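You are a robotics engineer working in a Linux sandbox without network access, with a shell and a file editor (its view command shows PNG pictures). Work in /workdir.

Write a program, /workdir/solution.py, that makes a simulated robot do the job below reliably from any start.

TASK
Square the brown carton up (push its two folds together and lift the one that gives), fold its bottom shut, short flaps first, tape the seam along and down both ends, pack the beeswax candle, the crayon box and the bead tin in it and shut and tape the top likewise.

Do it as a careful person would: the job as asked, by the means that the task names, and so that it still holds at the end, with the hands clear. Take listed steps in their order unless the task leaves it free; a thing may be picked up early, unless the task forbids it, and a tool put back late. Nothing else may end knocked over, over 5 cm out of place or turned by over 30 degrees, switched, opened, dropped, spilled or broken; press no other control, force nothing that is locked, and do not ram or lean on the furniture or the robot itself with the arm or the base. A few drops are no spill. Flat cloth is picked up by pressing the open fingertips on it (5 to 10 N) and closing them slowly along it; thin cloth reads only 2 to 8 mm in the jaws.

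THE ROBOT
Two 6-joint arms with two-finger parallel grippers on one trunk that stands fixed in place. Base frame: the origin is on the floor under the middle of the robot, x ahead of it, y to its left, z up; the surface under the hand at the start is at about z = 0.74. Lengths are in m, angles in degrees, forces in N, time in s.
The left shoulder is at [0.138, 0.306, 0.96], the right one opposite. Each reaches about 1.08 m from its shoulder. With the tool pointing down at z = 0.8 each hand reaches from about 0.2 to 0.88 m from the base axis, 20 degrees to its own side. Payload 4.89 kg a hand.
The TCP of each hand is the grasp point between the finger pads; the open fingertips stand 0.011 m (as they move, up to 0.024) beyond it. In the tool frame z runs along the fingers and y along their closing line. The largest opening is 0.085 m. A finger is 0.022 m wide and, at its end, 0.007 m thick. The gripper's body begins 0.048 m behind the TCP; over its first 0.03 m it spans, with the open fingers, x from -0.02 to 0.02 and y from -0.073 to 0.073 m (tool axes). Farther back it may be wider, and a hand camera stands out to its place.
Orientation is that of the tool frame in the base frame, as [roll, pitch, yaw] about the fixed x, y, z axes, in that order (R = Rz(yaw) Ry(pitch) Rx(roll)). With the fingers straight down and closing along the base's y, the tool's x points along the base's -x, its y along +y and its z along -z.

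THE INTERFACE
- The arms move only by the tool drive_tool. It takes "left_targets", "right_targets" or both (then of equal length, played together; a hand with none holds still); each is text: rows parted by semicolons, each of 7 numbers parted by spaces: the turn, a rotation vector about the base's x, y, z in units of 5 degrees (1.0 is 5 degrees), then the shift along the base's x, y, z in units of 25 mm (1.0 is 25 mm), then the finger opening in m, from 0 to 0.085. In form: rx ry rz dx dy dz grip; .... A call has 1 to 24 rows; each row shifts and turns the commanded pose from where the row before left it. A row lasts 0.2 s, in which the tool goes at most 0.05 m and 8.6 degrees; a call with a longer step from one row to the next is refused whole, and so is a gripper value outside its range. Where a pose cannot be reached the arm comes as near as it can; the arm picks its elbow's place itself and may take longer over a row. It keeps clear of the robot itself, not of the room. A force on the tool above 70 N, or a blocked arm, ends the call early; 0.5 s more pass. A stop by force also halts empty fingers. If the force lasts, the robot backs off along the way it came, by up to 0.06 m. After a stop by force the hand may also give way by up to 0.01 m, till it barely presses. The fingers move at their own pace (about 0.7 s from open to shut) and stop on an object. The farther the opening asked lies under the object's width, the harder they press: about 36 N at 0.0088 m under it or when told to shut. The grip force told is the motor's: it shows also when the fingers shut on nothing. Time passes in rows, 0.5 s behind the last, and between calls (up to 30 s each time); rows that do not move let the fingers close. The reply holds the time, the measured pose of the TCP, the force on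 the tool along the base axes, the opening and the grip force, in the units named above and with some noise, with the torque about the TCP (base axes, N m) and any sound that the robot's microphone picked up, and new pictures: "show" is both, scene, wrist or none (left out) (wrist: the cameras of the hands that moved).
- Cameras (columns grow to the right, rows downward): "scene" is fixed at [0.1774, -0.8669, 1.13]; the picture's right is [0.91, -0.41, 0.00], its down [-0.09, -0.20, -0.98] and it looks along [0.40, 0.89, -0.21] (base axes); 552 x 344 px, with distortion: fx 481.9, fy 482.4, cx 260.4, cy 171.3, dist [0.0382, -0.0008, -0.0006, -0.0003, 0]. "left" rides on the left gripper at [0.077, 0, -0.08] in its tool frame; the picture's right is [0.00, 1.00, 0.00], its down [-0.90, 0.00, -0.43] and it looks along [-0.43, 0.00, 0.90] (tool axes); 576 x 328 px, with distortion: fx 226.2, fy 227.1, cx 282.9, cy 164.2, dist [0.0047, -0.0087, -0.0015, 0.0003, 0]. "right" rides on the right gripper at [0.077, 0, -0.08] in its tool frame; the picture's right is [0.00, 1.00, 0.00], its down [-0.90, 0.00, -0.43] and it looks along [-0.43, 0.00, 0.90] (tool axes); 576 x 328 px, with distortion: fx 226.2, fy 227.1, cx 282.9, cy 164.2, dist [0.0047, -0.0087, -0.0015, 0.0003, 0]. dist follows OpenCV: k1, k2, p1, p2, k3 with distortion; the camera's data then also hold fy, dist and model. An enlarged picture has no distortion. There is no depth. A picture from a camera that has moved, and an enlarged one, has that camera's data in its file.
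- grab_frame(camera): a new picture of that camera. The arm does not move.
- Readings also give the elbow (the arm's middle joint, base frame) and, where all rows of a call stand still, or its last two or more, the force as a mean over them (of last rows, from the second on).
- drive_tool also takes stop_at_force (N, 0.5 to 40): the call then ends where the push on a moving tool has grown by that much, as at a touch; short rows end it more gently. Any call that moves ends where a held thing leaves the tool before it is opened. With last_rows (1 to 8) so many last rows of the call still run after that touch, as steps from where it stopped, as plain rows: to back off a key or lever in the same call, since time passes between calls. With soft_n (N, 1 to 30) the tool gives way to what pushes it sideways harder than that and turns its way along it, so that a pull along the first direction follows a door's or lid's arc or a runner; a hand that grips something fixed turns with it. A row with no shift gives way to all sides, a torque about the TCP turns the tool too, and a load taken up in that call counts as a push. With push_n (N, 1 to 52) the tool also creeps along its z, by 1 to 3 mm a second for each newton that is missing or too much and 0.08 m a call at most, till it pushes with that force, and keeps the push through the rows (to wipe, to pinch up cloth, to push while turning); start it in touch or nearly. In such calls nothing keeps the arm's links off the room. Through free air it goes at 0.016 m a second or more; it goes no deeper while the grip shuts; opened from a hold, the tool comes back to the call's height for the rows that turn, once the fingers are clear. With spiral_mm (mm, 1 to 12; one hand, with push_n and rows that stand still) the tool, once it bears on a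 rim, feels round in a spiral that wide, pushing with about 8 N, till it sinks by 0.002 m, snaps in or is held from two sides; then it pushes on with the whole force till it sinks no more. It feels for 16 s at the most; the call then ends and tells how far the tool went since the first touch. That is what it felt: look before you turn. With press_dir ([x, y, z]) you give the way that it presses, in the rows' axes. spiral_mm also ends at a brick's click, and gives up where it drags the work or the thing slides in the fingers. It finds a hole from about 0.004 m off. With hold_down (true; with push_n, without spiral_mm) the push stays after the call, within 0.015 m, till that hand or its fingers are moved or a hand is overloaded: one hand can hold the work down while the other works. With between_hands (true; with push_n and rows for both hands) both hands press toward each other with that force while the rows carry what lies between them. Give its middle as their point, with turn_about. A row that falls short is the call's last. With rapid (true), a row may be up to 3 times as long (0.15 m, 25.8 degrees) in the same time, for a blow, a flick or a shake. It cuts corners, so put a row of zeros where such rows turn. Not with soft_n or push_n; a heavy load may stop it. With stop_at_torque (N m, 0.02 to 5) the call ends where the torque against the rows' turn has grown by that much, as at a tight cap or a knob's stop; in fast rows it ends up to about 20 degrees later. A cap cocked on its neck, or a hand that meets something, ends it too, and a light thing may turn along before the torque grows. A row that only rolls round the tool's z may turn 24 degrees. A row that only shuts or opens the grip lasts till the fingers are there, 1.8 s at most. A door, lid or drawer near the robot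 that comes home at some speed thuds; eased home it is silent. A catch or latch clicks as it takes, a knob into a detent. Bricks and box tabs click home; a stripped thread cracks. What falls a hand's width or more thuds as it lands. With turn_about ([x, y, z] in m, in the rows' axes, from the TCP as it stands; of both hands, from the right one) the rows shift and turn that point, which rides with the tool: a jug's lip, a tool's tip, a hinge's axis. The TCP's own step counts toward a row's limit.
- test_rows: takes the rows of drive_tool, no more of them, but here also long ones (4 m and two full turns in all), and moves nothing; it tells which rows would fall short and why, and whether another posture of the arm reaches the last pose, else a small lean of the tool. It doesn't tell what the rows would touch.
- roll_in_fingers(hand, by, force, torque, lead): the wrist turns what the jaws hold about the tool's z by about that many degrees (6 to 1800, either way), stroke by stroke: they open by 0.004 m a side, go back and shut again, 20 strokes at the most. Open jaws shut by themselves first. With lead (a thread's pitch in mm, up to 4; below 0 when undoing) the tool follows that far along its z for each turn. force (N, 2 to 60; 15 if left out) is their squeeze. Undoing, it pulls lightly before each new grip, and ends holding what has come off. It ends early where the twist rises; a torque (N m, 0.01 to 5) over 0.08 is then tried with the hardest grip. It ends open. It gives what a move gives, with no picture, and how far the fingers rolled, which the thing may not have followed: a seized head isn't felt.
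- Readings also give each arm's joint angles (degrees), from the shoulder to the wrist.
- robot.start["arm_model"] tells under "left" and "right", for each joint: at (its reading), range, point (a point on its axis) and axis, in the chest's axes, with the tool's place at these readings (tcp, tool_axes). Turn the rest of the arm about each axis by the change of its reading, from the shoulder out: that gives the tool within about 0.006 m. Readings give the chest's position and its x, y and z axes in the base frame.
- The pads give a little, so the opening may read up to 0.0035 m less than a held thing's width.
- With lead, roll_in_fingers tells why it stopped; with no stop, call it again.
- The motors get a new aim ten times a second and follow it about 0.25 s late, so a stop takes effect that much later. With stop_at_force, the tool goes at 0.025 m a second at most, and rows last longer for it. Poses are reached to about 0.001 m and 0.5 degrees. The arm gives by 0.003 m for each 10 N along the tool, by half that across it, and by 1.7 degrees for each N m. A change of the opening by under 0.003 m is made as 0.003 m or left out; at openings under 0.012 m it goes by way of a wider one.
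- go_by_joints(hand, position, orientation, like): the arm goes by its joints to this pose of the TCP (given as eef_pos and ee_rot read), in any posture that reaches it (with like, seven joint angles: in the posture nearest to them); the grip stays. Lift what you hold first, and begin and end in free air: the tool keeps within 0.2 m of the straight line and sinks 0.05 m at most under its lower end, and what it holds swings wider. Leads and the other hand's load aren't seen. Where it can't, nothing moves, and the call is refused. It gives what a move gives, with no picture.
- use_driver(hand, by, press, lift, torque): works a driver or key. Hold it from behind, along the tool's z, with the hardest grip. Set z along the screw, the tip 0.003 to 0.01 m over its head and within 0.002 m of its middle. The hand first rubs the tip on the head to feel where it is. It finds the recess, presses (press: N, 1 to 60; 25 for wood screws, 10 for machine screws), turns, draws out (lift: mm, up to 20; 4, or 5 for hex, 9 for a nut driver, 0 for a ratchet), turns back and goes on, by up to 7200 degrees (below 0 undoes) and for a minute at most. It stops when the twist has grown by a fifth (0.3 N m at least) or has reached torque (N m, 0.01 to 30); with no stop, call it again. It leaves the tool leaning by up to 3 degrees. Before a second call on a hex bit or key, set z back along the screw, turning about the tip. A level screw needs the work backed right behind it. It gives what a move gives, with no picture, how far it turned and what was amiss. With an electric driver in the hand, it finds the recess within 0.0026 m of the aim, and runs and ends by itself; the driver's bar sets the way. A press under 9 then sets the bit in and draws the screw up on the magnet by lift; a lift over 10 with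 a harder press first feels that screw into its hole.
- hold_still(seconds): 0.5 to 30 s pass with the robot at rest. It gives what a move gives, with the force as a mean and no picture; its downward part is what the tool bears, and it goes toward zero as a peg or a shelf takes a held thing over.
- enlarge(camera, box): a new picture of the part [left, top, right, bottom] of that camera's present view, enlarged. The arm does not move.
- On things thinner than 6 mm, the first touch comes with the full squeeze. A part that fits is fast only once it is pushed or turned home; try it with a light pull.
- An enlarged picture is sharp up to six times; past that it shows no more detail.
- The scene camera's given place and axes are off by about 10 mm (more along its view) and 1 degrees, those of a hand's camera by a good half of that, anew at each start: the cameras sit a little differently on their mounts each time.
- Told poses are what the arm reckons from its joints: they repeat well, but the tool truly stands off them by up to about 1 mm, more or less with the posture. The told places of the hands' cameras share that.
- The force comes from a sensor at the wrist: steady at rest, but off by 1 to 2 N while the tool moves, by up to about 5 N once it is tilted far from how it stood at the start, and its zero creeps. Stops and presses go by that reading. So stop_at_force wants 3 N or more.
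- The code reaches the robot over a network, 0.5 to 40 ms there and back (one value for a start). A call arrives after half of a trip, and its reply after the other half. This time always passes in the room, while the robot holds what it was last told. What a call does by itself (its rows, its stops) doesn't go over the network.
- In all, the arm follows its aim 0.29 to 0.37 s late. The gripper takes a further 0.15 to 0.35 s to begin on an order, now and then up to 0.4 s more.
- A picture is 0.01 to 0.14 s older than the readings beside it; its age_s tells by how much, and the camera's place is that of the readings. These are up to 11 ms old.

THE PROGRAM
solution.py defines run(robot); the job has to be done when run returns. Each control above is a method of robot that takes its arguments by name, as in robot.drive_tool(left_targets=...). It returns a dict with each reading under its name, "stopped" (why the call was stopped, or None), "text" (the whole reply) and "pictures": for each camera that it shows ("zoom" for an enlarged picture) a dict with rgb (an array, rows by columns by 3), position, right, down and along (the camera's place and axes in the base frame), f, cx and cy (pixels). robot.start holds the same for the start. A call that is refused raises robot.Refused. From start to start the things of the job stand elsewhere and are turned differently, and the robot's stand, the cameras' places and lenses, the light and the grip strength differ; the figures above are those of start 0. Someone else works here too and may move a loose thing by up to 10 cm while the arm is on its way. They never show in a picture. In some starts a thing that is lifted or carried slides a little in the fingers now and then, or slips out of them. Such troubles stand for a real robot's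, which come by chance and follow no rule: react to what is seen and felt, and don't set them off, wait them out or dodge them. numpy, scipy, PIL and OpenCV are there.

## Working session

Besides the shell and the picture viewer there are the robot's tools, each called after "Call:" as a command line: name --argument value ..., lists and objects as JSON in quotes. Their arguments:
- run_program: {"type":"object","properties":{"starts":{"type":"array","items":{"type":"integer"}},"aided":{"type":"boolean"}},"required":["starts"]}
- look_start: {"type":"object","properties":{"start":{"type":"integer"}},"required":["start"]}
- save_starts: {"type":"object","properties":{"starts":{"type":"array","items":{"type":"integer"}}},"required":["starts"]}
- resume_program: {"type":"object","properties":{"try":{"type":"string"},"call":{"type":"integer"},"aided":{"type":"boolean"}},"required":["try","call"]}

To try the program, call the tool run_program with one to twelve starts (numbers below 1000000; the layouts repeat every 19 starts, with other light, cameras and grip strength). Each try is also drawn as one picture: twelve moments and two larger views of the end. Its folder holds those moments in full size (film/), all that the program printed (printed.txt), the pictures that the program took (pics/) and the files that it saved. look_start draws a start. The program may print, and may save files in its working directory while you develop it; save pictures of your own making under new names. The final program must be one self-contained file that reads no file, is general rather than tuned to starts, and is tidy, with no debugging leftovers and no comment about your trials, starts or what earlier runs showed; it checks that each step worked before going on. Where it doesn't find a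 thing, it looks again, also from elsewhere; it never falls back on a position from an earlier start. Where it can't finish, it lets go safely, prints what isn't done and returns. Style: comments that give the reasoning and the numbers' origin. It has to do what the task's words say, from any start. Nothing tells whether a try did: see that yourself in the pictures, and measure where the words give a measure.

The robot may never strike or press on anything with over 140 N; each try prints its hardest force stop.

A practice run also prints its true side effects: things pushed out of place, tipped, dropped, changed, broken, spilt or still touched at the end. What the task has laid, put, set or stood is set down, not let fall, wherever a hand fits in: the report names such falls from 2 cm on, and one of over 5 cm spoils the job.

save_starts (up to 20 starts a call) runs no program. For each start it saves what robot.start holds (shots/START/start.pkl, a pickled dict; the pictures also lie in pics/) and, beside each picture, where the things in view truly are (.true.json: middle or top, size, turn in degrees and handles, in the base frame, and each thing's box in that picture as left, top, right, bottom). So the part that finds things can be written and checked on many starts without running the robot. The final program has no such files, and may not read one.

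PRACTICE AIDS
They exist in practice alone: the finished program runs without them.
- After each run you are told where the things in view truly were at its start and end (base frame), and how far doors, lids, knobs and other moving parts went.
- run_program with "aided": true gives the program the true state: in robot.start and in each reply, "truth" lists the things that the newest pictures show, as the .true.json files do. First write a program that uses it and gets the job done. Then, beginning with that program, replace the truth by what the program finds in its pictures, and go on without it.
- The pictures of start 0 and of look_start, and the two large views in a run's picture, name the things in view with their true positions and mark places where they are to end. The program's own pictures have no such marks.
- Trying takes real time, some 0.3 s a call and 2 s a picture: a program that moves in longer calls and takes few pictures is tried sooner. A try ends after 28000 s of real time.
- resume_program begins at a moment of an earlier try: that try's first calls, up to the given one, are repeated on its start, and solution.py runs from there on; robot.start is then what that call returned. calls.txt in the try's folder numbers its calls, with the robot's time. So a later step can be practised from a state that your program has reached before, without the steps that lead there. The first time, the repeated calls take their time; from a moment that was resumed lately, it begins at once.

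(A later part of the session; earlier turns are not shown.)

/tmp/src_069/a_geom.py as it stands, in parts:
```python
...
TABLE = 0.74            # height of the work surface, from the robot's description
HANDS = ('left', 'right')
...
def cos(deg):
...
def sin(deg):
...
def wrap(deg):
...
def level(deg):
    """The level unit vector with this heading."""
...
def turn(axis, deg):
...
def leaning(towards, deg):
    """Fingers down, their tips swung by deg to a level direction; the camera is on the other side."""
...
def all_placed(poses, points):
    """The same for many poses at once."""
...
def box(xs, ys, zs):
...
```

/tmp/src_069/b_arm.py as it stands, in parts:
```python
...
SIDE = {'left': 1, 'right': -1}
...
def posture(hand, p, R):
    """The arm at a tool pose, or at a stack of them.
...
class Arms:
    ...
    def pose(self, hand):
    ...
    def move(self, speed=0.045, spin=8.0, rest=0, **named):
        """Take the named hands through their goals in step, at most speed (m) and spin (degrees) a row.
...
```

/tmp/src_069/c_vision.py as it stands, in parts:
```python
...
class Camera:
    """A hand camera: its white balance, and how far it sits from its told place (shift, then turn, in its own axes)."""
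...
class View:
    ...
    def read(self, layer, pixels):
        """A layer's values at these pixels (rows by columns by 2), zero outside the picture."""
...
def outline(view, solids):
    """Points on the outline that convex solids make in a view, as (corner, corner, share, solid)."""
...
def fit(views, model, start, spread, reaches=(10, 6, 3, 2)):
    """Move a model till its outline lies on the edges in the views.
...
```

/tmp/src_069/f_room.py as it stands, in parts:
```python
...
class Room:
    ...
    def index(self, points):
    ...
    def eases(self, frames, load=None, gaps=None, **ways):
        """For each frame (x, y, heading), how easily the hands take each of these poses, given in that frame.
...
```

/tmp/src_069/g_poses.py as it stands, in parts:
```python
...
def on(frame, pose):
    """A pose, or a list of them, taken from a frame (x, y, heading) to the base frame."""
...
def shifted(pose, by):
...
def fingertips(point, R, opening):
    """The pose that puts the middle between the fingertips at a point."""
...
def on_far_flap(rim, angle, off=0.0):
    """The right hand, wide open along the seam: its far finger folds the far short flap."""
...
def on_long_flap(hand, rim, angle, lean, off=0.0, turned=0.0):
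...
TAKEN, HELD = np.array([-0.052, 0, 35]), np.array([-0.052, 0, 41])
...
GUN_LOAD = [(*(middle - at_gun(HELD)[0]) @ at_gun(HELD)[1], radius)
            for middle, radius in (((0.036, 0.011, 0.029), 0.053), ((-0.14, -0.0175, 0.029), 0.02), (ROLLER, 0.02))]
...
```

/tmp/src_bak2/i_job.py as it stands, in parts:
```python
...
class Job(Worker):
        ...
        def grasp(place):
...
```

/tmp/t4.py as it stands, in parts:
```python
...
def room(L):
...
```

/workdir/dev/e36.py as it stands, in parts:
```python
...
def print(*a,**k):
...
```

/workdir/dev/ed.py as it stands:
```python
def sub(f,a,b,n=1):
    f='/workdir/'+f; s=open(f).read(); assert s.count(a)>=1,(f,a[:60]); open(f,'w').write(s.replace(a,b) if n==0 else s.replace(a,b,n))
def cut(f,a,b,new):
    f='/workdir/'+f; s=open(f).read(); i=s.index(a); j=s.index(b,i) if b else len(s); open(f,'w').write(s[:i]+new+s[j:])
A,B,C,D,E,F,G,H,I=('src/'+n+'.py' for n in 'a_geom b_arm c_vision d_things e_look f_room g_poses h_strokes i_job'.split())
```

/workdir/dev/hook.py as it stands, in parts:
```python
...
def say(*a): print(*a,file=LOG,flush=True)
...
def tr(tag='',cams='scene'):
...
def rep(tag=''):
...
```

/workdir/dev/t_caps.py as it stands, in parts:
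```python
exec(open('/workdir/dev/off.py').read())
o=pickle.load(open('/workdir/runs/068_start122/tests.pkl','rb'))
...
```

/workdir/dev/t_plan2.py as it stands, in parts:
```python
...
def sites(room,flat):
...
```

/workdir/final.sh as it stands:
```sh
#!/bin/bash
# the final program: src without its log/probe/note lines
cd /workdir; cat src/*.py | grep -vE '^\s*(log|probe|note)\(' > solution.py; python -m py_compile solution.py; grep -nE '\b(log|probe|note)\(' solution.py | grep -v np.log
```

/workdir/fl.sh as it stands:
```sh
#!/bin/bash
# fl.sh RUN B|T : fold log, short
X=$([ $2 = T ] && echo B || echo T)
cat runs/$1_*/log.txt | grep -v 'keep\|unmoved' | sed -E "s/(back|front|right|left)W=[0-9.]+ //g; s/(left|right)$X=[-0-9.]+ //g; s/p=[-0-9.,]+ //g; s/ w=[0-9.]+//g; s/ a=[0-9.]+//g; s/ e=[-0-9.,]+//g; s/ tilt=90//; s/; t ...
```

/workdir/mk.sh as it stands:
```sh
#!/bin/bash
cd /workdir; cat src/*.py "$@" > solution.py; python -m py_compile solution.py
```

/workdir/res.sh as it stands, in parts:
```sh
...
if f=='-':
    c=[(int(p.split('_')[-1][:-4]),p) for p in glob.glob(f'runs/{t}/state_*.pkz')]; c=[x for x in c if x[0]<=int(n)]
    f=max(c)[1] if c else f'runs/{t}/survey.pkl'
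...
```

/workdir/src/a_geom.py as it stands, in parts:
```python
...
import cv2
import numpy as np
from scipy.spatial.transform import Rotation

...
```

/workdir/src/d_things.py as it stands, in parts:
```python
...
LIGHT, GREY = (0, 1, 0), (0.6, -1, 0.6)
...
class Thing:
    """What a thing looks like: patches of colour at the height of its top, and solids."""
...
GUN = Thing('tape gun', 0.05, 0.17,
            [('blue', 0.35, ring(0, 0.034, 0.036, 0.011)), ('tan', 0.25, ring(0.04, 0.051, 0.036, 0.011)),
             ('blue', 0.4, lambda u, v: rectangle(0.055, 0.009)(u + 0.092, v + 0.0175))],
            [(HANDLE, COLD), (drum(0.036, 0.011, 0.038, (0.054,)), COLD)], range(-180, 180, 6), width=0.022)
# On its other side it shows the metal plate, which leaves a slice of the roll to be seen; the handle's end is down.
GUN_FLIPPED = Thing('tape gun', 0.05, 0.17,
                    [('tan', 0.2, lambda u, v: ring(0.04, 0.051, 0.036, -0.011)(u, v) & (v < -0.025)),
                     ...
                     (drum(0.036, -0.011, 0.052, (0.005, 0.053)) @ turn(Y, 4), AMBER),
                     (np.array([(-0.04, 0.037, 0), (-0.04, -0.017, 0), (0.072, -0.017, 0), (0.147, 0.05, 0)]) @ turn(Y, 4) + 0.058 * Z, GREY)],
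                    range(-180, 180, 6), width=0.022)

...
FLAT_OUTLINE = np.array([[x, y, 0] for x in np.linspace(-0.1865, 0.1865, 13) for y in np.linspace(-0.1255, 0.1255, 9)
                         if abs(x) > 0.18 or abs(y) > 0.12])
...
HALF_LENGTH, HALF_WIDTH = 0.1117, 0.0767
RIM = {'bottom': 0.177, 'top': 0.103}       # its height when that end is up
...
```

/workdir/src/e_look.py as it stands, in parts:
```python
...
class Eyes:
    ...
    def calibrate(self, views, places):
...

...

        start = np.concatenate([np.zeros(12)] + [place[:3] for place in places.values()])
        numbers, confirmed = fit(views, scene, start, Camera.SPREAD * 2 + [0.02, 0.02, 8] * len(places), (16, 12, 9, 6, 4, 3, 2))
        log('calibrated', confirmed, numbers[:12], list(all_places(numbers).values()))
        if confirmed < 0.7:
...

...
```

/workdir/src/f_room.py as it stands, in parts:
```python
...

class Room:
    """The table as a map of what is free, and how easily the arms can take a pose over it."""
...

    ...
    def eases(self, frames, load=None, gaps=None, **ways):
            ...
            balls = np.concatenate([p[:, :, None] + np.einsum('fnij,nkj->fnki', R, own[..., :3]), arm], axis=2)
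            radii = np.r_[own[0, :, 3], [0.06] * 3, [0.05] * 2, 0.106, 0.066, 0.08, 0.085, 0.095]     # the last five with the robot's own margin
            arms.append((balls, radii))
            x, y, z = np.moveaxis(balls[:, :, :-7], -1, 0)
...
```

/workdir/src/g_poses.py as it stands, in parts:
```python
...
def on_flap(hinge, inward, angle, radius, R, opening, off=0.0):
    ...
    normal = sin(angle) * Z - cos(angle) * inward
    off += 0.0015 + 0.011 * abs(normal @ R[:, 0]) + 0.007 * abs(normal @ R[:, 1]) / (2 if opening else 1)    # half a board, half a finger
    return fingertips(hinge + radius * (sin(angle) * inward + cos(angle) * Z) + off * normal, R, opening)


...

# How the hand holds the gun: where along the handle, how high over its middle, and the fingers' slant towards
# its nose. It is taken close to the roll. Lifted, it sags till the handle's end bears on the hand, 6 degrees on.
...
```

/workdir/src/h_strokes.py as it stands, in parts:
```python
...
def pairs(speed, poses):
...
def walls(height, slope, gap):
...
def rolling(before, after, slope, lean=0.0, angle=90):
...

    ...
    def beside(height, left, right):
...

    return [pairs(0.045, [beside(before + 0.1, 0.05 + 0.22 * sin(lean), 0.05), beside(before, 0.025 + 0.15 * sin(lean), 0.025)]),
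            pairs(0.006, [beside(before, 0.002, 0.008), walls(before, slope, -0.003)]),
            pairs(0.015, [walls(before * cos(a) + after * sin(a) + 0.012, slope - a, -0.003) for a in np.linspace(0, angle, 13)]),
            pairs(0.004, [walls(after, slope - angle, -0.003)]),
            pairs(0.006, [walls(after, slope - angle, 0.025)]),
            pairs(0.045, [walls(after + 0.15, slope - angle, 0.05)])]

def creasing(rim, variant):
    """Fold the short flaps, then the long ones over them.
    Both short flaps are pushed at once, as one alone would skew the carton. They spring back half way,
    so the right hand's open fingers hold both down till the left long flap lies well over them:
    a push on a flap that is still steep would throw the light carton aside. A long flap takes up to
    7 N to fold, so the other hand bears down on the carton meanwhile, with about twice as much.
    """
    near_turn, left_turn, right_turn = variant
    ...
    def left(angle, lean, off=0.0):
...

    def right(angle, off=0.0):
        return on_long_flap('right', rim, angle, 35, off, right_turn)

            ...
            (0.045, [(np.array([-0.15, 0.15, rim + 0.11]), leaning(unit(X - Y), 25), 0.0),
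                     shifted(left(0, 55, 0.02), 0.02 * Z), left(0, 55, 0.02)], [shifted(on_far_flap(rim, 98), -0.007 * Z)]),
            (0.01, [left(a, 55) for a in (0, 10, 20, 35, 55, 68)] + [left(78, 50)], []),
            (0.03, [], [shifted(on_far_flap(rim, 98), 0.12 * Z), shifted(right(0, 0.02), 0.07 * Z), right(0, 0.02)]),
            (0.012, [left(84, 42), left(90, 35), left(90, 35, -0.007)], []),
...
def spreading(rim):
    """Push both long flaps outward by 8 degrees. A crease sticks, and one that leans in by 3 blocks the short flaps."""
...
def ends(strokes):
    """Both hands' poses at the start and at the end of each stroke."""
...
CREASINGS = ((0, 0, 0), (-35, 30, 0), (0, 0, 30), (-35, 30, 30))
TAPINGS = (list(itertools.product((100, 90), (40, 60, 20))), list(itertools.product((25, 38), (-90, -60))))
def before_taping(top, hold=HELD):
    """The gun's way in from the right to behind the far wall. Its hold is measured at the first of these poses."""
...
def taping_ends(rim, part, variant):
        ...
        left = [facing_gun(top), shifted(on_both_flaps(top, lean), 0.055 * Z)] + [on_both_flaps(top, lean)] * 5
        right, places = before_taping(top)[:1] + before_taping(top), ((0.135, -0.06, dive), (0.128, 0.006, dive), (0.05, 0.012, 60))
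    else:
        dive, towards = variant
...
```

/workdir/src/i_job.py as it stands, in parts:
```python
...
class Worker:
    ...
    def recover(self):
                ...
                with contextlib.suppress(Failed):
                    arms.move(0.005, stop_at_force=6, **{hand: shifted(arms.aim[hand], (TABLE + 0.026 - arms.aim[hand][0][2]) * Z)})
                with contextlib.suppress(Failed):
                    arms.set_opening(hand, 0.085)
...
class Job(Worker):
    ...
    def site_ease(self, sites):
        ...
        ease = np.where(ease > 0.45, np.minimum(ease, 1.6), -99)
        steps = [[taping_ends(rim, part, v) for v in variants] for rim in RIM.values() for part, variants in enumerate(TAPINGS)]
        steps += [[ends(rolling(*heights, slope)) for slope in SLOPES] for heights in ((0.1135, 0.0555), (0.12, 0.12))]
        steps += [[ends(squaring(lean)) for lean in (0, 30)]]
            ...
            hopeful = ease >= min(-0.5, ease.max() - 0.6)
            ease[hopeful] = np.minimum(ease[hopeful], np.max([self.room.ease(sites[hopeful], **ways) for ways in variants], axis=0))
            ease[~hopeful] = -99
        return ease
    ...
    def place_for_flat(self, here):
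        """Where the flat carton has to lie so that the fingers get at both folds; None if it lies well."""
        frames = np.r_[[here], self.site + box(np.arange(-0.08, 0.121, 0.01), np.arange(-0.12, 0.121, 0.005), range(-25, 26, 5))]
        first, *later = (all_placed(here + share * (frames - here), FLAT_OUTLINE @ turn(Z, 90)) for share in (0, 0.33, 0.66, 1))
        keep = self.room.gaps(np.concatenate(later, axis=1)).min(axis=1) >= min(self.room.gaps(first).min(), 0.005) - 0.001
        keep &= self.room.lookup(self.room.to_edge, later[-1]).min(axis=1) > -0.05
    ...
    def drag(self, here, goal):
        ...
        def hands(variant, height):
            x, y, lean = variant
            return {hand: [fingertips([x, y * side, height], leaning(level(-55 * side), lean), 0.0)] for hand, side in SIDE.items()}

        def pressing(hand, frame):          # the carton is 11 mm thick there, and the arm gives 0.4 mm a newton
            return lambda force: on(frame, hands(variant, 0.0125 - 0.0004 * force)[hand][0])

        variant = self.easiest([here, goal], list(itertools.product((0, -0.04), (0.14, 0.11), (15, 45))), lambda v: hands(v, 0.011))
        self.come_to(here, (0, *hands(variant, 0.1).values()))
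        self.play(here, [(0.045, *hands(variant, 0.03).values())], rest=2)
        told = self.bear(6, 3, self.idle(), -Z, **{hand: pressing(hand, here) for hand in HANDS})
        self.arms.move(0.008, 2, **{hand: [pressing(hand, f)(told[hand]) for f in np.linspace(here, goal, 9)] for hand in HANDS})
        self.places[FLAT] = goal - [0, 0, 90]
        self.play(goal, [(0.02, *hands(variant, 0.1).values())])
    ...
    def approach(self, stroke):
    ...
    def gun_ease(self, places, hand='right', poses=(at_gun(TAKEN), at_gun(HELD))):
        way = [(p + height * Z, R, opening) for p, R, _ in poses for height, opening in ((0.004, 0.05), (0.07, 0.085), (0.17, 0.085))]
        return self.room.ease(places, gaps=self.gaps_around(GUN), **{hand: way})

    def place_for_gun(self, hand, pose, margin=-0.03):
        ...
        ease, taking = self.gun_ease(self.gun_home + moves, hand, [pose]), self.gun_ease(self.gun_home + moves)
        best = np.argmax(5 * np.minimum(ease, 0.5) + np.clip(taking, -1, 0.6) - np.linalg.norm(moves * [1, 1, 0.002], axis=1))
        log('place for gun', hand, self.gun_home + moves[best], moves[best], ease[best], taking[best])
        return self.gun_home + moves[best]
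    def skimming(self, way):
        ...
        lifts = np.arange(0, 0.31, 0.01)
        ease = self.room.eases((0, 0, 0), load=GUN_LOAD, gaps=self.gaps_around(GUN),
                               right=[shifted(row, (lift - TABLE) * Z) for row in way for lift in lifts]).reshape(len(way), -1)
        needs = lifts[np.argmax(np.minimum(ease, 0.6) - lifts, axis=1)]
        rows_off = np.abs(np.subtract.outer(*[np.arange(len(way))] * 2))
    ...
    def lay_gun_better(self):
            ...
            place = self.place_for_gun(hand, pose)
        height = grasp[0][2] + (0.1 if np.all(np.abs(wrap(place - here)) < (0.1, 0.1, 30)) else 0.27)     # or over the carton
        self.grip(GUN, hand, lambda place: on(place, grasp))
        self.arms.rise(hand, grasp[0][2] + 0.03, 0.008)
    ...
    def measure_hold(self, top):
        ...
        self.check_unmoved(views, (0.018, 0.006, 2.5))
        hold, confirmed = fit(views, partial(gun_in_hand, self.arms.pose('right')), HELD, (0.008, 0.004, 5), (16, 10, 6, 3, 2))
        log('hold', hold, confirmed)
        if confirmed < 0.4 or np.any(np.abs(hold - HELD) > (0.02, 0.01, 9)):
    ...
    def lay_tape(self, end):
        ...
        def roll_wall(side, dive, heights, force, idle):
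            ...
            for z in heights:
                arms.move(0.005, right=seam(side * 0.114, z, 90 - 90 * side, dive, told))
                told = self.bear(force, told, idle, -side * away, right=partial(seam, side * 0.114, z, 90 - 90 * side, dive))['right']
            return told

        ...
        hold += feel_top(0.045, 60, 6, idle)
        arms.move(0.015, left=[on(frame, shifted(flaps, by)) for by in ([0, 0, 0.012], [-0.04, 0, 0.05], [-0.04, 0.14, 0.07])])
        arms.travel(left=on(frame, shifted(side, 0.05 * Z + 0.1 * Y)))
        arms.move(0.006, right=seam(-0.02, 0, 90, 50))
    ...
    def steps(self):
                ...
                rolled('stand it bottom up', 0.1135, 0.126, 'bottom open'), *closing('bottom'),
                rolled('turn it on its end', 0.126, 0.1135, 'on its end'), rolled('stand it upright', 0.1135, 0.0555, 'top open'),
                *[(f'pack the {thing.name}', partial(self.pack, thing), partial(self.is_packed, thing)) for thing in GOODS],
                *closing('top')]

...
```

```bash
cd /workdir && ./fl.sh 076 B
```

```text
[64] 0 |l F=0.4,0.2,1.3 |r F=-0.5,0.5,5.1  bB0 bT0 fB0 fT1 lB103 rB101 c=[0.598, 0.15] yaw=170.0
[66] 0.011 |l F=0.4,0.3,1.3 |r F=1.8,0.6,4.8  bB0 bT0 fB0 fT1 lB107 rB105 c=[0.598, 0.15] yaw=170.0
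[68] 0.015 |l F=0.4,0.2,1.3 |r F=0.3,0.3,5.8  bB0 bT0 fB0 fT1 lB110 rB108 c=[0.598, 0.15] yaw=170.0
[70] 0.019 |l F=0.5,0.2,1.0 |r F=0.1,1.1,5.4  bB0 bT0 fB0 fT1 lB113 rB111 c=[0.598, 0.15] yaw=170.0
[72] 0.023 |l F=0.3,0.0,1.4 |r F=0.0,-0.8,5.0  bB0 bT0 fB0 fT1 lB117 rB114 c=[0.598, 0.15] yaw=170.0
[74] 0.027 |l F=0.3,0.3,1.2 |r F=-0.4,-0.4,4.9  bB0 bT0 fB0 fT1 lB120 rB116 c=[0.598, 0.15] yaw=170.0
[76] 0 |l F=1.0,0.0,0.9 |r F=0.2,0.6,4.4  bB0 bT0 fB0 fT1 lB120 rB117 c=[0.598, 0.15] yaw=170.0
[78] 10 |l F=1.0,2.7,2.6 |r F=0.1,-1.1,4.1  bB0 bT0 fB8 fT0 lB120 rB117 c=[0.599, 0.149] yaw=170.0
[80] 20 |l F=1.7,4.5,3.6 |r F=-0.8,-2.1,4.1  bB1 bT4 fB13 fT0 lB120 rB117 c=[0.597, 0.145] yaw=170.0
[82] 35 |l F=1.1,4.8,6.5 |r F=-0.6,-1.9,3.6  bB1 bT4 fB27 fT0 lB120 rB117 c=[0.597, 0.144] yaw=170.0 
```

```bash
cd /workdir && cat > /tmp/ed3.py <<'EOF'
import sys; sys.path.insert(0,'/workdir/dev')
from ed import *
sub(H,"""    so the right hand's open fingers hold both down till the left long flap lies well over them:
    a push on a flap that is still steep would throw the light carton aside. A long flap takes up to
    7 N to fold, so the other hand bears down on the carton meanwhile, with about twice as much.
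""","""    so the right hand's open fingers hold both down till the left long flap lies well over them.
    A long flap takes 5 N to fold, which would slide the light carton aside. So the left one is at first
    pressed down by its edge, and it is then held with some 15 N while the right one is folded.
""")
sub(H,"""                     shifted(left(0, 55, 0.02), 0.02 * Z), left(0, 55, 0.02)], [shifted(on_far_flap(rim, 98), -0.007 * Z)]),
            (0.01, [left(a, 55) for a in (0, 10, 20, 35, 55, 68)] + [left(78, 50)], []),
""","""                     edge(0, 30, -0.04), edge(0, 30, -0.015)], []),
            (0.01, [edge(*row) for row in ((0, 30, 0), (8, 30, 0.003), (18, 30, 0.004), (30, 34, 0.004))]
             + [left(45, 45), left(56, 52), left(68, 55), left(78, 50)], []),
""")
sub(H,"""    def right(angle, off=0.0):
        return on_long_flap(""","""    def edge(angle, lean, depth):
        return on_flap_edge(rim, angle, lean, depth, left_turn)

    def right(angle, off=0.0):
        return on_long_flap(""")
sub(G,"""# How the hand holds the gun:""","""def on_flap_edge(rim, angle, lean, depth, turned=0.0):
    \"\"\"The left hand's fingertips end on, and too deep by depth, on the edge of the left long flap.\"\"\"
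    R = leaning(level(turned - 90), lean)
    return fingertips([0, HALF_WIDTH + 0.0015 - 0.075 * sin(angle), rim + 0.075 * cos(angle)] + depth * R[:, 2], R, 0.0)


# How the hand holds the gun:""")
EOF
python /tmp/ed3.py && cat > dev/e42.py <<'EOF'
def main(job):
    rim=RIM['bottom']
    v=job.easiest(job.carton, CREASINGS, lambda v: ends(creasing(rim, v))); say(v)
    come,short,*long=creasing(rim,v)
    job.approach(come); job.play(job.carton,[come,short]+long[:2])
    for p in long[2][1]:
        job.play(job.carton,[(0.01,[p],[])]); rep(); tr()
    for s in long[3:]:
        job.play(job.carton,[s]); rep(); tr()
EOF
./res.sh 072_start202 57 - dev/e42.py
```

```text
state from runs/072_start202/state_57.pkz
```

Call:
resume_program --try "072_start202" --call 57 --aided true

```text
start 202: the program ran to its end; ended at 133 s after 31 calls; force stops 0; side effects: none; picture: runs/077_start202/film.png
truly, at the start (base frame, m): brown carton middle [0.552, 0.066, 0.742], turned -73.0 degrees; beeswax candle middle [0.5, 0.478, 0.765], turned -137.0 degrees; brown carton inside top [0.51, 0.053, 0.818], turned -73.0 degrees; crayon box middle [0.559, 0.413, 0.763], turned -137.0 degrees; bead tin middle [0.619, 0.348, 0.763], turned -137.0 degrees; brown carton left wall middle [0.542, 0.1, 0.748], turned to 2.0 degrees (shut 90.0, open 0.0); brown carton back wall middle [0.596, -0.077, 0.751], turned to 178.0 degrees (shut 90.0, open 0.0); brown carton front bottom flap middle [0.467, 0.041, 0.742], turned to 0.0 degrees (shut 90.0, open 0.0); brown carton left bottom flap middle [0.461, 0.075, 0.748], turned to 0.0 degrees (shut 90.0, open 0.0); brown carton front top flap middle [0.637, 0.092, 0.742], turned to 0.0 degrees (shut 90.0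, open 0.0); brown carton left top flap middle [0.623, 0.125, 0.748], turned to 0.0 degrees (shut 90.0, open 0.0); brown carton back bottom flap middle [0.511, -0.103, 0.751], turned to 0.0 degrees (shut 90.0, open 0.0); brown carton back top flap middle [0.681, -0.051, 0.751], turned to 0.0 degrees (shut 90.0, open 0.0); red project board middle [0.559, 0.413, 0.744], turned -137.0 degrees; blue tape gun middle [0.615, -0.254, 0.769], turned 5.0 degrees; leaflet middle [0.878, 0.19, 0.873], turned -70.0 degrees
truly, at the end (base frame, m): brown carton middle [0.599, 0.151, 0.866], turned 170.0 degrees; beeswax candle middle [0.5, 0.478, 0.765], turned -137.0 degrees; brown carton inside top [0.585, 0.075, 0.911], turned 170.0 degrees; crayon box middle [0.559, 0.413, 0.763], turned -137.0 degrees; bead tin middle [0.619, 0.348, 0.763], turned -137.0 degrees; brown carton back bottom flap middle [0.574, 0.026, 0.945], turned to 43.7 degrees (shut 90.0, open 0.0); brown carton front bottom flap middle [0.594, 0.122, 0.942], turned to 49.3 degrees (shut 90.0, open 0.0); brown carton left bottom flap middle [0.657, 0.063, 0.915], turned to 87.8 degrees (shut 90.0, open 0.0); brown carton right bottom flap middle [0.511, 0.088, 0.915], turned to 87.4 degrees (shut 90.0, open 0.0); brown carton back wall middle [0.569, 0.0, 0.866], turned to 91.2 degrees (shut 90.0, open 0.0); brown carton left wall middle [0.694, 0.056, 0.866], turned to 88.8 degrees (shut 90.0, open 0.0); brown carton right wall middle [0.474, 0.095, 0.866], turned to 88.8 degrees (shut 90.0, open 0.0); brown carton back top flap middle [0.569, 0.0, 0.778], turned to 0.4 degrees (shut 90.0, open 0.0); brown carton front top flap middle [0.599, 0.15, 0.778], turned to 1.4 degrees (shut 90.0, open 0.0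); brown carton left top flap middle [0.694, 0.056, 0.782], turned to 0.0 degrees (shut 90.0, open 0.0); brown carton right top flap middle [0.474, 0.095, 0.782], turned to 0.0 degrees (shut 90.0, open 0.0)
truly, parts that move: brown carton left wall turns from 90 (shut) to 0 (open) degrees: 2 at the start, 2 to 89.8 on the way, 88.8 at the end; brown carton back wall turns from 90 (shut) to 0 (open) degrees: 178 at the start, 90.2 to 178 on the way, 91.2 at the end; brown carton front bottom flap turns from 90 (shut) to 0 (open) degrees: 0 at the start, 0 to 90.3 on the way, 49.3 at the end; brown carton left bottom flap turns from 90 (shut) to 0 (open) degrees: 0 at the start, 0 to 96.2 on the way, 87.8 at the end; brown carton front top flap turns from 90 (shut) to 0 (open) degrees: 0 at the start, -0.4 to 1.8 on the way, 1.4 at the end; brown carton left top flap turns from 90 (shut) to 0 (open) degrees: 0 at the start, 0 to 0 on the way, 0 at the end; brown carton back bottom flap turns from 90 (shut) to 0 (open) degrees: 0 at the start, 0 to 90.3 on the way, 43.7 at the end; brown carton back top flap turns from 90 (shut) to 0 (open) degrees: 0 at the start, -0.1 to 1.4 on the way, 0.4 at the end
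```

```bash
cd /workdir && ./fl.sh 077 B
```

```text
(0, 0, 0)
[65]  |l F=0.4,0.8,1.0 |r F=1.2,0.4,4.6  bB0 bT0 fB0 fT1 lB96 rB95 c=[0.599, 0.149] yaw=170.0
[67]  |l F=-0.8,3.0,7.1 |r F=1.6,-0.5,4.4  bB0 bT0 fB8 fT0 lB96 rB95 c=[0.599, 0.149] yaw=170.0
[69]  |l F=-1.1,3.2,10.2 |r F=1.3,-1.2,4.6  bB0 bT1 fB18 fT0 lB96 rB95 c=[0.599, 0.149] yaw=170.0
[71]  |l F=1.0,1.9,9.2 |r F=1.0,-0.6,4.5  bB0 bT1 fB30 fT0 lB96 rB95 c=[0.599, 0.149] yaw=170.0
[73]  |l F=0.6,2.1,6.7 |r F=0.5,-1.0,4.6  bB0 bT1 fB42 fT0 lB96 rB95 c=[0.599, 0.148] yaw=170.0
[75]  |l F=-0.7,2.9,9.8 |r F=0.9,-1.6,4.3  bB0 bT1 fB49 fT-0 lB96 rB95 c=[0.599, 0.148] yaw=170.0
[77]  |l F=0.8,0.8,10.4 |r F=0.8,-0.3,4.6  bB0 bT1 fB61 fT-0 lB96 rB95 c=[0.599, 0.148] yaw=170.0
[79]  |l F=-0.2,1.1,9.3 |r F=1.0,0.2,5.1  bB0 bT1 fB73 fT-0 lB96 rB95 c=[0.599, 0.148] yaw=170.0
[81]  |l F=-0.3,0.4,8.7 |r F=-0.1,-0.6,0.7  bB0 bT1 fB73 fT-0 lB89 rB88 c=[0.599, 0.148] yaw=170.0
[83]  |l F=-1.4,1.0,18.1 |r F=0.0,-0.7,0.5  bB0 bT-0 fB90 fT2 lB90 rB90 c=[0.599, 0.151] yaw=170.0
[85]  |l F=-1.5,-1.5,17.5 |r F=-0.4,2.4,8.3  bB90 bT0 fB90 fT1 lB90 rB90 c=[0.599, 0.15] yaw=170.0
[87]  |l F=0.0,0.9,0.9 |r F=-0.2,-0.9,0.2  bB44 bT0 fB49 fT1 lB88 rB87 c=[0.599, 0.151] yaw=170.0 
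```

```bash
cd /workdir && cat dev/off.py | head -30
awk 'length>125 {print FILENAME":"FNR":"$0}' src/*.py | grep -v 'log(' | cut -c1-60
```

```text
# offline helpers: load src as a module, views of a run
import sys,pickle,re,glob,numpy as np
src=''.join(open(f).read() for f in sorted(glob.glob('/workdir/src/*.py')))
LOGS=[]
def log(*a): LOGS.append(a)
def probe(*a): pass
note=probe
exec(compile(src,'src','exec'))
np.set_printoptions(precision=4,suppress=True,linewidth=200)
class Run:
    def __init__(s,name):
        s.name=name; s.d=pickle.load(open(f'/workdir/runs/{name}/survey.pkl','rb')); s.lines=open(f'/workdir/runs/{name}/log.txt').read().split('\n'); s.cams={}
        for h,(e,g) in s.d['cams'].items():
            c=s.cams[h]=Camera.__new__(Camera); c.error,c.gains=e,g
    def pics(s,*ns): return [p for p in s.d['pics'] if p['n'] in ns and p['cam'] in s.cams]
    def views(s,*ns): return [View(p,s.cams[p['cam']]) for p in s.pics(*ns)]
    def events(s,key):
        for l in s.lines:
            m=re.match(r'\[(\d+) t=\d+\] (.*)',l)
            if m and re.match(key,m[2]): yield int(m[1]),m[2]
def lst(t,k=0): return np.array(eval(re.findall(r'\[[^\[\]]*\]',t)[k]))
def draw(view,solids,col=(255,0,0),im=None):
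    im=np.uint8(np.clip(view.rgb,0,255)).copy() if im is None else im
    for s in solids: cv2.polylines(im,[cv2.convexHull(np.int32(np.clip(view.project(s),-9999,9999)*16))],True,col,1,cv2.LINE_AA,4)
    return im
def montage(ims,cols,scale=1,out='/workdir/m.png'):
    ims=[cv2.resize(i,None,fx=scale,fy=scale,interpolation=cv2.INTER_AREA) for i in ims]
    while len(ims)%cols: ims.append(0*ims[0])
    cv2.imwrite(out,np.vstack([np.hstack(ims[i:i+cols]) for i in range(0,len(ims),cols)])[...,::-1])
def label(im,t): cv2.putText(im,t,(4,18),cv2.FONT_HERSHEY_SIMPLEX,.6,(255,255,0),2); return im
src/d_things.py:54:                     (np.array([(-0.04, 0
src/e_look.py:73:        numbers, confirmed = fit(views, sce
src/f_room.py:80:            radii = np.r_[own[0, :, 3], [0.
src/g_poses.py:51:    off += 0.0015 + 0.011 * abs(normal @ R
src/h_strokes.py:44:    return [pairs(0.045, [beside(before 
src/h_strokes.py:46:            pairs(0.015, [walls(before *
src/h_strokes.py:132:        right, places = before_taping(t
src/i_job.py:166:                    arms.move(0.005, stop_a
src/i_job.py:191:        steps = [[taping_ends(rim, part, v)
src/i_job.py:197:            ease[hopeful] = np.minimum(ease
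src/i_job.py:223:        frames = np.r_[[here], self.site + 
src/i_job.py:224:        first, *later = (all_placed(here + 
src/i_job.py:240:            return {hand: [fingertips([x, y
src/i_job.py:245:        variant = self.easiest([here, goal]
src/i_job.py:249:        self.arms.move(0.008, 2, **{hand: [
src/i_job.py:416:        way = [(p + height * Z, R, opening)
src/i_job.py:430:        best = np.argmax(5 * np.minimum(eas
src/i_job.py:442:                               right=[shift
src/i_job.py:468:        height = grasp[0][2] + (0.1 if np.a
src/i_job.py:518:        hold, confirmed = fit(views, partia
src/i_job.py:550:                told = self.bear(force, tol
src/i_job.py:582:        arms.move(0.015, left=[on(frame, sh
src/i_job.py:737:                rolled('turn it on its end'
```

```bash
cd /workdir && cat > /tmp/ed4.py <<'EOF'
import sys; sys.path.insert(0,'/workdir/dev')
from ed import *
sub(D,"""                     (np.array([(-0.04, 0.037, 0), (-0.04, -0.017, 0), (0.072, -0.017, 0), (0.147, 0.05, 0)]) @ turn(Y, 4) + 0.058 * Z, GREY)],
""","""                     (PLATE @ turn(Y, 4) + 0.058 * Z, GREY)],
""")
sub(D,"""GUN_FLIPPED = Thing(""","""PLATE = np.array([(-0.04, 0.037, 0), (-0.04, -0.017, 0), (0.072, -0.017, 0), (0.147, 0.05, 0)])
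GUN_FLIPPED = Thing(""")
sub(E,"""        numbers, confirmed = fit(views, scene, start, Camera.SPREAD * 2 + [0.02, 0.02, 8] * len(places), (16, 12, 9, 6, 4, 3, 2))
""","""        spread = Camera.SPREAD * 2 + [0.02, 0.02, 8] * len(places)
        numbers, confirmed = fit(views, scene, start, spread, (16, 12, 9, 6, 4, 3, 2))
""")
sub(F,"""            radii = np.r_[own[0, :, 3], [0.06] * 3, [0.05] * 2, 0.106, 0.066, 0.08, 0.085, 0.095]     # the last five with the robot's own margin
""","""            radii = np.r_[own[0, :, 3], ARM_RADII]
""")
sub(F,"""class Room:""","""# The balls round posture()'s points; the last five take in the margin that the robot keeps from itself.
ARM_RADII = 0.06, 0.06, 0.06, 0.05, 0.05, 0.106, 0.066, 0.08, 0.085, 0.095


class Room:""")
sub(G,"""    off += 0.0015 + 0.011 * abs(normal @ R[:, 0]) + 0.007 * abs(normal @ R[:, 1]) / (2 if opening else 1)    # half a board, half a finger
""","""    half_finger = 0.011 * abs(normal @ R[:, 0]) + (0.0035 if opening else 0.007) * abs(normal @ R[:, 1])
    off += 0.0015 + half_finger         # the board is 3 mm thick
""")
sub(H,"""    return [pairs(0.045, [beside(before + 0.1, 0.05 + 0.22 * sin(lean), 0.05), beside(before, 0.025 + 0.15 * sin(lean), 0.025)]),
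""","""    return [pairs(0.045, [beside(before + 0.1, 0.05 + 0.22 * sin(lean), 0.05),
                          beside(before, 0.025 + 0.15 * sin(lean), 0.025)]),
""")
sub(H,"""            pairs(0.015, [walls(before * cos(a) + after * sin(a) + 0.012, slope - a, -0.003) for a in np.linspace(0, angle, 13)]),
""","""            pairs(0.015, [walls(before * cos(a) + after * sin(a) + 0.012, slope - a, -0.003)
                          for a in np.linspace(0, angle, 13)]),
""")
sub(H,"""        right, places = before_taping(top)[:1] + before_taping(top), ((0.135, -0.06, dive), (0.128, 0.006, dive), (0.05, 0.012, 60))
""","""        right = before_taping(top)[:1] + before_taping(top)
        places = (0.135, -0.06, dive), (0.128, 0.006, dive), (0.05, 0.012, 60)
""")
sub(I,"""                    arms.move(0.005, stop_at_force=6, **{hand: shifted(arms.aim[hand], (TABLE + 0.026 - arms.aim[hand][0][2]) * Z)})
""","""                    lowest = shifted(arms.aim[hand], (TABLE + 0.026 - arms.aim[hand][0][2]) * Z)
                    arms.move(0.005, stop_at_force=6, **{hand: lowest})
""")
sub(I,"""        steps = [[taping_ends(rim, part, v) for v in variants] for rim in RIM.values() for part, variants in enumerate(TAPINGS)]
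""","""        steps = [[taping_ends(rim, part, v) for v in TAPINGS[part]] for rim in RIM.values() for part in (0, 1)]
""")
sub(I,"""            ease[hopeful] = np.minimum(ease[hopeful], np.max([self.room.ease(sites[hopeful], **ways) for ways in variants], axis=0))
""","""            easiest = np.max([self.room.ease(sites[hopeful], **ways) for ways in variants], axis=0)
            ease[hopeful] = np.minimum(ease[hopeful], easiest)
""")
sub(I,"""        frames = np.r_[[here], self.site + box(np.arange(-0.08, 0.121, 0.01), np.arange(-0.12, 0.121, 0.005), range(-25, 26, 5))]
        first, *later = (all_placed(here + share * (frames - here), FLAT_OUTLINE @ turn(Z, 90)) for share in (0, 0.33, 0.66, 1))
""","""        moves = box(np.arange(-0.08, 0.121, 0.01), np.arange(-0.12, 0.121, 0.005), range(-25, 26, 5))
        frames, edge = np.r_[[here], self.site + moves], FLAT_OUTLINE @ turn(Z, 90)
        first, *later = (all_placed(here + share * (frames - here), edge) for share in (0, 0.33, 0.66, 1))
""")
sub(I,"""            return {hand: [fingertips([x, y * side, height], leaning(level(-55 * side), lean), 0.0)] for hand, side in SIDE.items()}
""","""            return {hand: [fingertips([x, y * side, height], leaning(level(-55 * side), lean), 0.0)]
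                    for hand, side in SIDE.items()}
""")
sub(I,"""        variant = self.easiest([here, goal], list(itertools.product((0, -0.04), (0.14, 0.11), (15, 45))), lambda v: hands(v, 0.011))
""","""        variant = self.easiest([here, goal], box((0, -0.04), (0.14, 0.11), (15, 45)), lambda v: hands(v, 0.011))
""")
sub(I,"""        self.arms.move(0.008, 2, **{hand: [pressing(hand, f)(told[hand]) for f in np.linspace(here, goal, 9)] for hand in HANDS})
""","""        frames = np.linspace(here, goal, 9)
        self.arms.move(0.008, 2, **{hand: [pressing(hand, frame)(told[hand]) for frame in frames] for hand in HANDS})
""")
sub(I,"""        way = [(p + height * Z, R, opening) for p, R, _ in poses for height, opening in ((0.004, 0.05), (0.07, 0.085), (0.17, 0.085))]
""","""        way = [(p + height * Z, R, opening) for p, R, _ in poses
               for height, opening in ((0.004, 0.05), (0.07, 0.085), (0.17, 0.085))]
""")
sub(I,"""        best = np.argmax(5 * np.minimum(ease, 0.5) + np.clip(taking, -1, 0.6) - np.linalg.norm(moves * [1, 1, 0.002], axis=1))
""","""        far = np.linalg.norm(moves * [1, 1, 0.002], axis=1)
        best = np.argmax(5 * np.minimum(ease, 0.5) + np.clip(taking, -1, 0.6) - far)
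""")
sub(I,"""        ease = self.room.eases((0, 0, 0), load=GUN_LOAD, gaps=self.gaps_around(GUN),
                               right=[shifted(row, (lift - TABLE) * Z) for row in way for lift in lifts]).reshape(len(way), -1)
""","""        raised = [shifted(row, (lift - TABLE) * Z) for row in way for lift in lifts]
        ease = self.room.eases((0, 0, 0), load=GUN_LOAD, gaps=self.gaps_around(GUN), right=raised).reshape(len(way), -1)
""")
sub(I,"""        height = grasp[0][2] + (0.1 if np.all(np.abs(wrap(place - here)) < (0.1, 0.1, 30)) else 0.27)     # or over the carton
""","""        close_by = np.all(np.abs(wrap(place - here)) < (0.1, 0.1, 30))
        height = grasp[0][2] + (0.1 if close_by else 0.27)      # a longer way may lead over the carton
""")
sub(I,"""        hold, confirmed = fit(views, partial(gun_in_hand, self.arms.pose('right')), HELD, (0.008, 0.004, 5), (16, 10, 6, 3, 2))
""","""        model = partial(gun_in_hand, self.arms.pose('right'))
        hold, confirmed = fit(views, model, HELD, (0.008, 0.004, 5), (16, 10, 6, 3, 2))
""")
sub(I,"""                arms.move(0.005, right=seam(side * 0.114, z, 90 - 90 * side, dive, told))
                told = self.bear(force, told, idle, -side * away, right=partial(seam, side * 0.114, z, 90 - 90 * side, dive))['right']
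""","""                on_wall = partial(seam, side * 0.114, z, 90 - 90 * side, dive)
                arms.move(0.005, right=on_wall(told))
                told = self.bear(force, told, idle, -side * away, right=on_wall)['right']
""")
sub(I,"""        arms.move(0.015, left=[on(frame, shifted(flaps, by)) for by in ([0, 0, 0.012], [-0.04, 0, 0.05], [-0.04, 0.14, 0.07])])
""","""        away_left = [0, 0, 0.012], [-0.04, 0, 0.05], [-0.04, 0.14, 0.07]
        arms.move(0.015, left=[on(frame, shifted(flaps, by)) for by in away_left])
""")
sub(I,"""                rolled('turn it on its end', 0.126, 0.1135, 'on its end'), rolled('stand it upright', 0.1135, 0.0555, 'top open'),
""","""                rolled('turn it on its end', 0.126, 0.1135, 'on its end'),
                rolled('stand it upright', 0.1135, 0.0555, 'top open'),
""")
# the module's docstring
s=open('/workdir/'+A).read()
doc='''"""Set a flat carton up, tape its bottom, pack three things in it, and shut and tape its top.

The hand cameras are calibrated on the things' known sizes. Each thing is found by its colours and then
measured by fitting its outline. A model of the arms and a map of the table choose the place to work.
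The carton is squared between both hands and rolled over between them, so that the end to be shut is up;
the right hand works the tape gun while the left one holds the flaps down. Each step is checked in
pictures and done again if it has not worked, also after a thing has slipped or has been moved.

Lengths are in m, angles in degrees, forces in N. Sizes and forces that the robot's description does
not give are measures of the things themselves, taken with the robot's cameras and force sensors.
"""
'''
open('/workdir/'+A,'w').write(doc+s)
sub(A,"import numpy as np\nfrom scipy","import numpy as np\nfrom scipy")
EOF
python /tmp/ed4.py && ./final.sh && cat > dev/t_ease.py <<'EOF'
import sys; sys.path.insert(0,'/workdir/dev')
from off import *
import zlib
seen={}
for f in sorted(glob.glob('/workdir/runs/06[5-9]_start*/')+glob.glob('/workdir/runs/07[12]_start*/')):
    n=int(f.split('start')[1][:-1]); c=sorted(glob.glob(f+'state_*.pkz'),key=lambda p:int(p.split('_')[-1][:-4]))
    if c: seen[n%19]=c[0]
for k,f in sorted(seen.items()):
    st=pickle.loads(zlib.decompress(open(f,'rb').read())); room=Room.__new__(Room); room.__dict__.update(st['room']); site=st['job']['site']
    job=Job.__new__(Job); job.room=room; o=[]
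    for rim in RIM.values():
        v=job.easiest(site,CREASINGS,lambda v:ends(creasing(rim,v))); S=creasing(rim,v)
        o+=[CREASINGS.index(v),round(room.ease(site,**ends(S))[0],2),round(room.ease(site,left=S[4][1],right=S[1][2][-1:]*len(S[4][1]))[0],2),round(room.ease(site,**ends(spreading(rim)))[0],2)]
    print(k,round(job.site_ease(site[None])[0],2),*o)
EOF
python dev/t_ease.py
```

```text
python3.13: can't open file '/workdir/dev/t_ease.py': [Errno 2] No such file or directory
```

```bash
cd /workdir && cat > dev/t_ease.py <<'EOF'
import sys; sys.path.insert(0,'/workdir/dev')
from off import *
import zlib
seen={}
for f in sorted(glob.glob('/workdir/runs/06[5-9]_start*/')+glob.glob('/workdir/runs/07[12]_start*/')):
    n=int(f.split('start')[1][:-1]); c=sorted(glob.glob(f+'state_*.pkz'),key=lambda p:int(p.split('_')[-1][:-4]))
    if c: seen[n%19]=c[0]
for k,f in sorted(seen.items()):
    st=pickle.loads(zlib.decompress(open(f,'rb').read())); room=Room.__new__(Room); room.__dict__.update(st['room']); site=st['job']['site']
    job=Job.__new__(Job); job.room=room; o=[]
    for rim in RIM.values():
        v=job.easiest(site,CREASINGS,lambda v:ends(creasing(rim,v))); S=creasing(rim,v)
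        o+=[CREASINGS.index(v),round(room.ease(site,**ends(S))[0],2),round(room.ease(site,left=S[4][1],right=S[1][2][-1:]*len(S[4][1]))[0],2),round(room.ease(site,**ends(spreading(rim)))[0],2)]
    print(k,round(job.site_ease(site[None])[0],2),*o)
EOF
python dev/t_ease.py; ./mk.sh dev/hook.py
```

```text
0 1.32 0 1.34 2.04 3.47 0 2.15 2.04 4.07
1 1.53 0 1.58 2.08 3.6 0 2.33 2.08 4.2
2 1.52 0 1.99 2.13 3.85 0 2.42 2.13 4.42
3 1.55 0 1.71 2.08 3.68 0 2.38 2.08 4.26
4 1.58 0 1.59 2.06 3.61 0 2.34 2.06 4.2
5 1.48 0 2.48 2.18 3.96 0 2.48 2.18 4.55
6 0.98 0 2.26 2.08 4.03 0 1.27 2.08 4.6
7 1.55 0 1.71 2.08 3.68 0 2.38 2.08 4.26
8 0.33 1 0.34 1.95 -1.24 1 1.9 1.95 0.61
9 1.0 0 1.2 2.0 3.36 0 2.04 2.0 3.97
10 1.12 0 2.03 2.01 3.82 0 2.34 2.01 4.4
11 1.14 0 2.08 2.05 3.88 0 1.89 2.05 4.45
12 0.81 0 2.43 2.15 4.5 0 2.37 2.15 4.83
13 1.26 0 1.89 2.05 1.46 0 2.37 2.05 2.35
14 1.58 0 1.59 2.06 3.61 0 2.34 2.06 4.2
15 1.3 0 2.04 2.08 3.86 0 2.38 2.08 4.44
16 1.18 0 1.45 2.16 3.56 0 1.38 2.16 4.15
17 1.3 0 1.41 2.05 3.51 0 2.2 2.05 4.11
18 1.51 0 1.83 2.12 3.75 0 2.41 2.12 4.34
```

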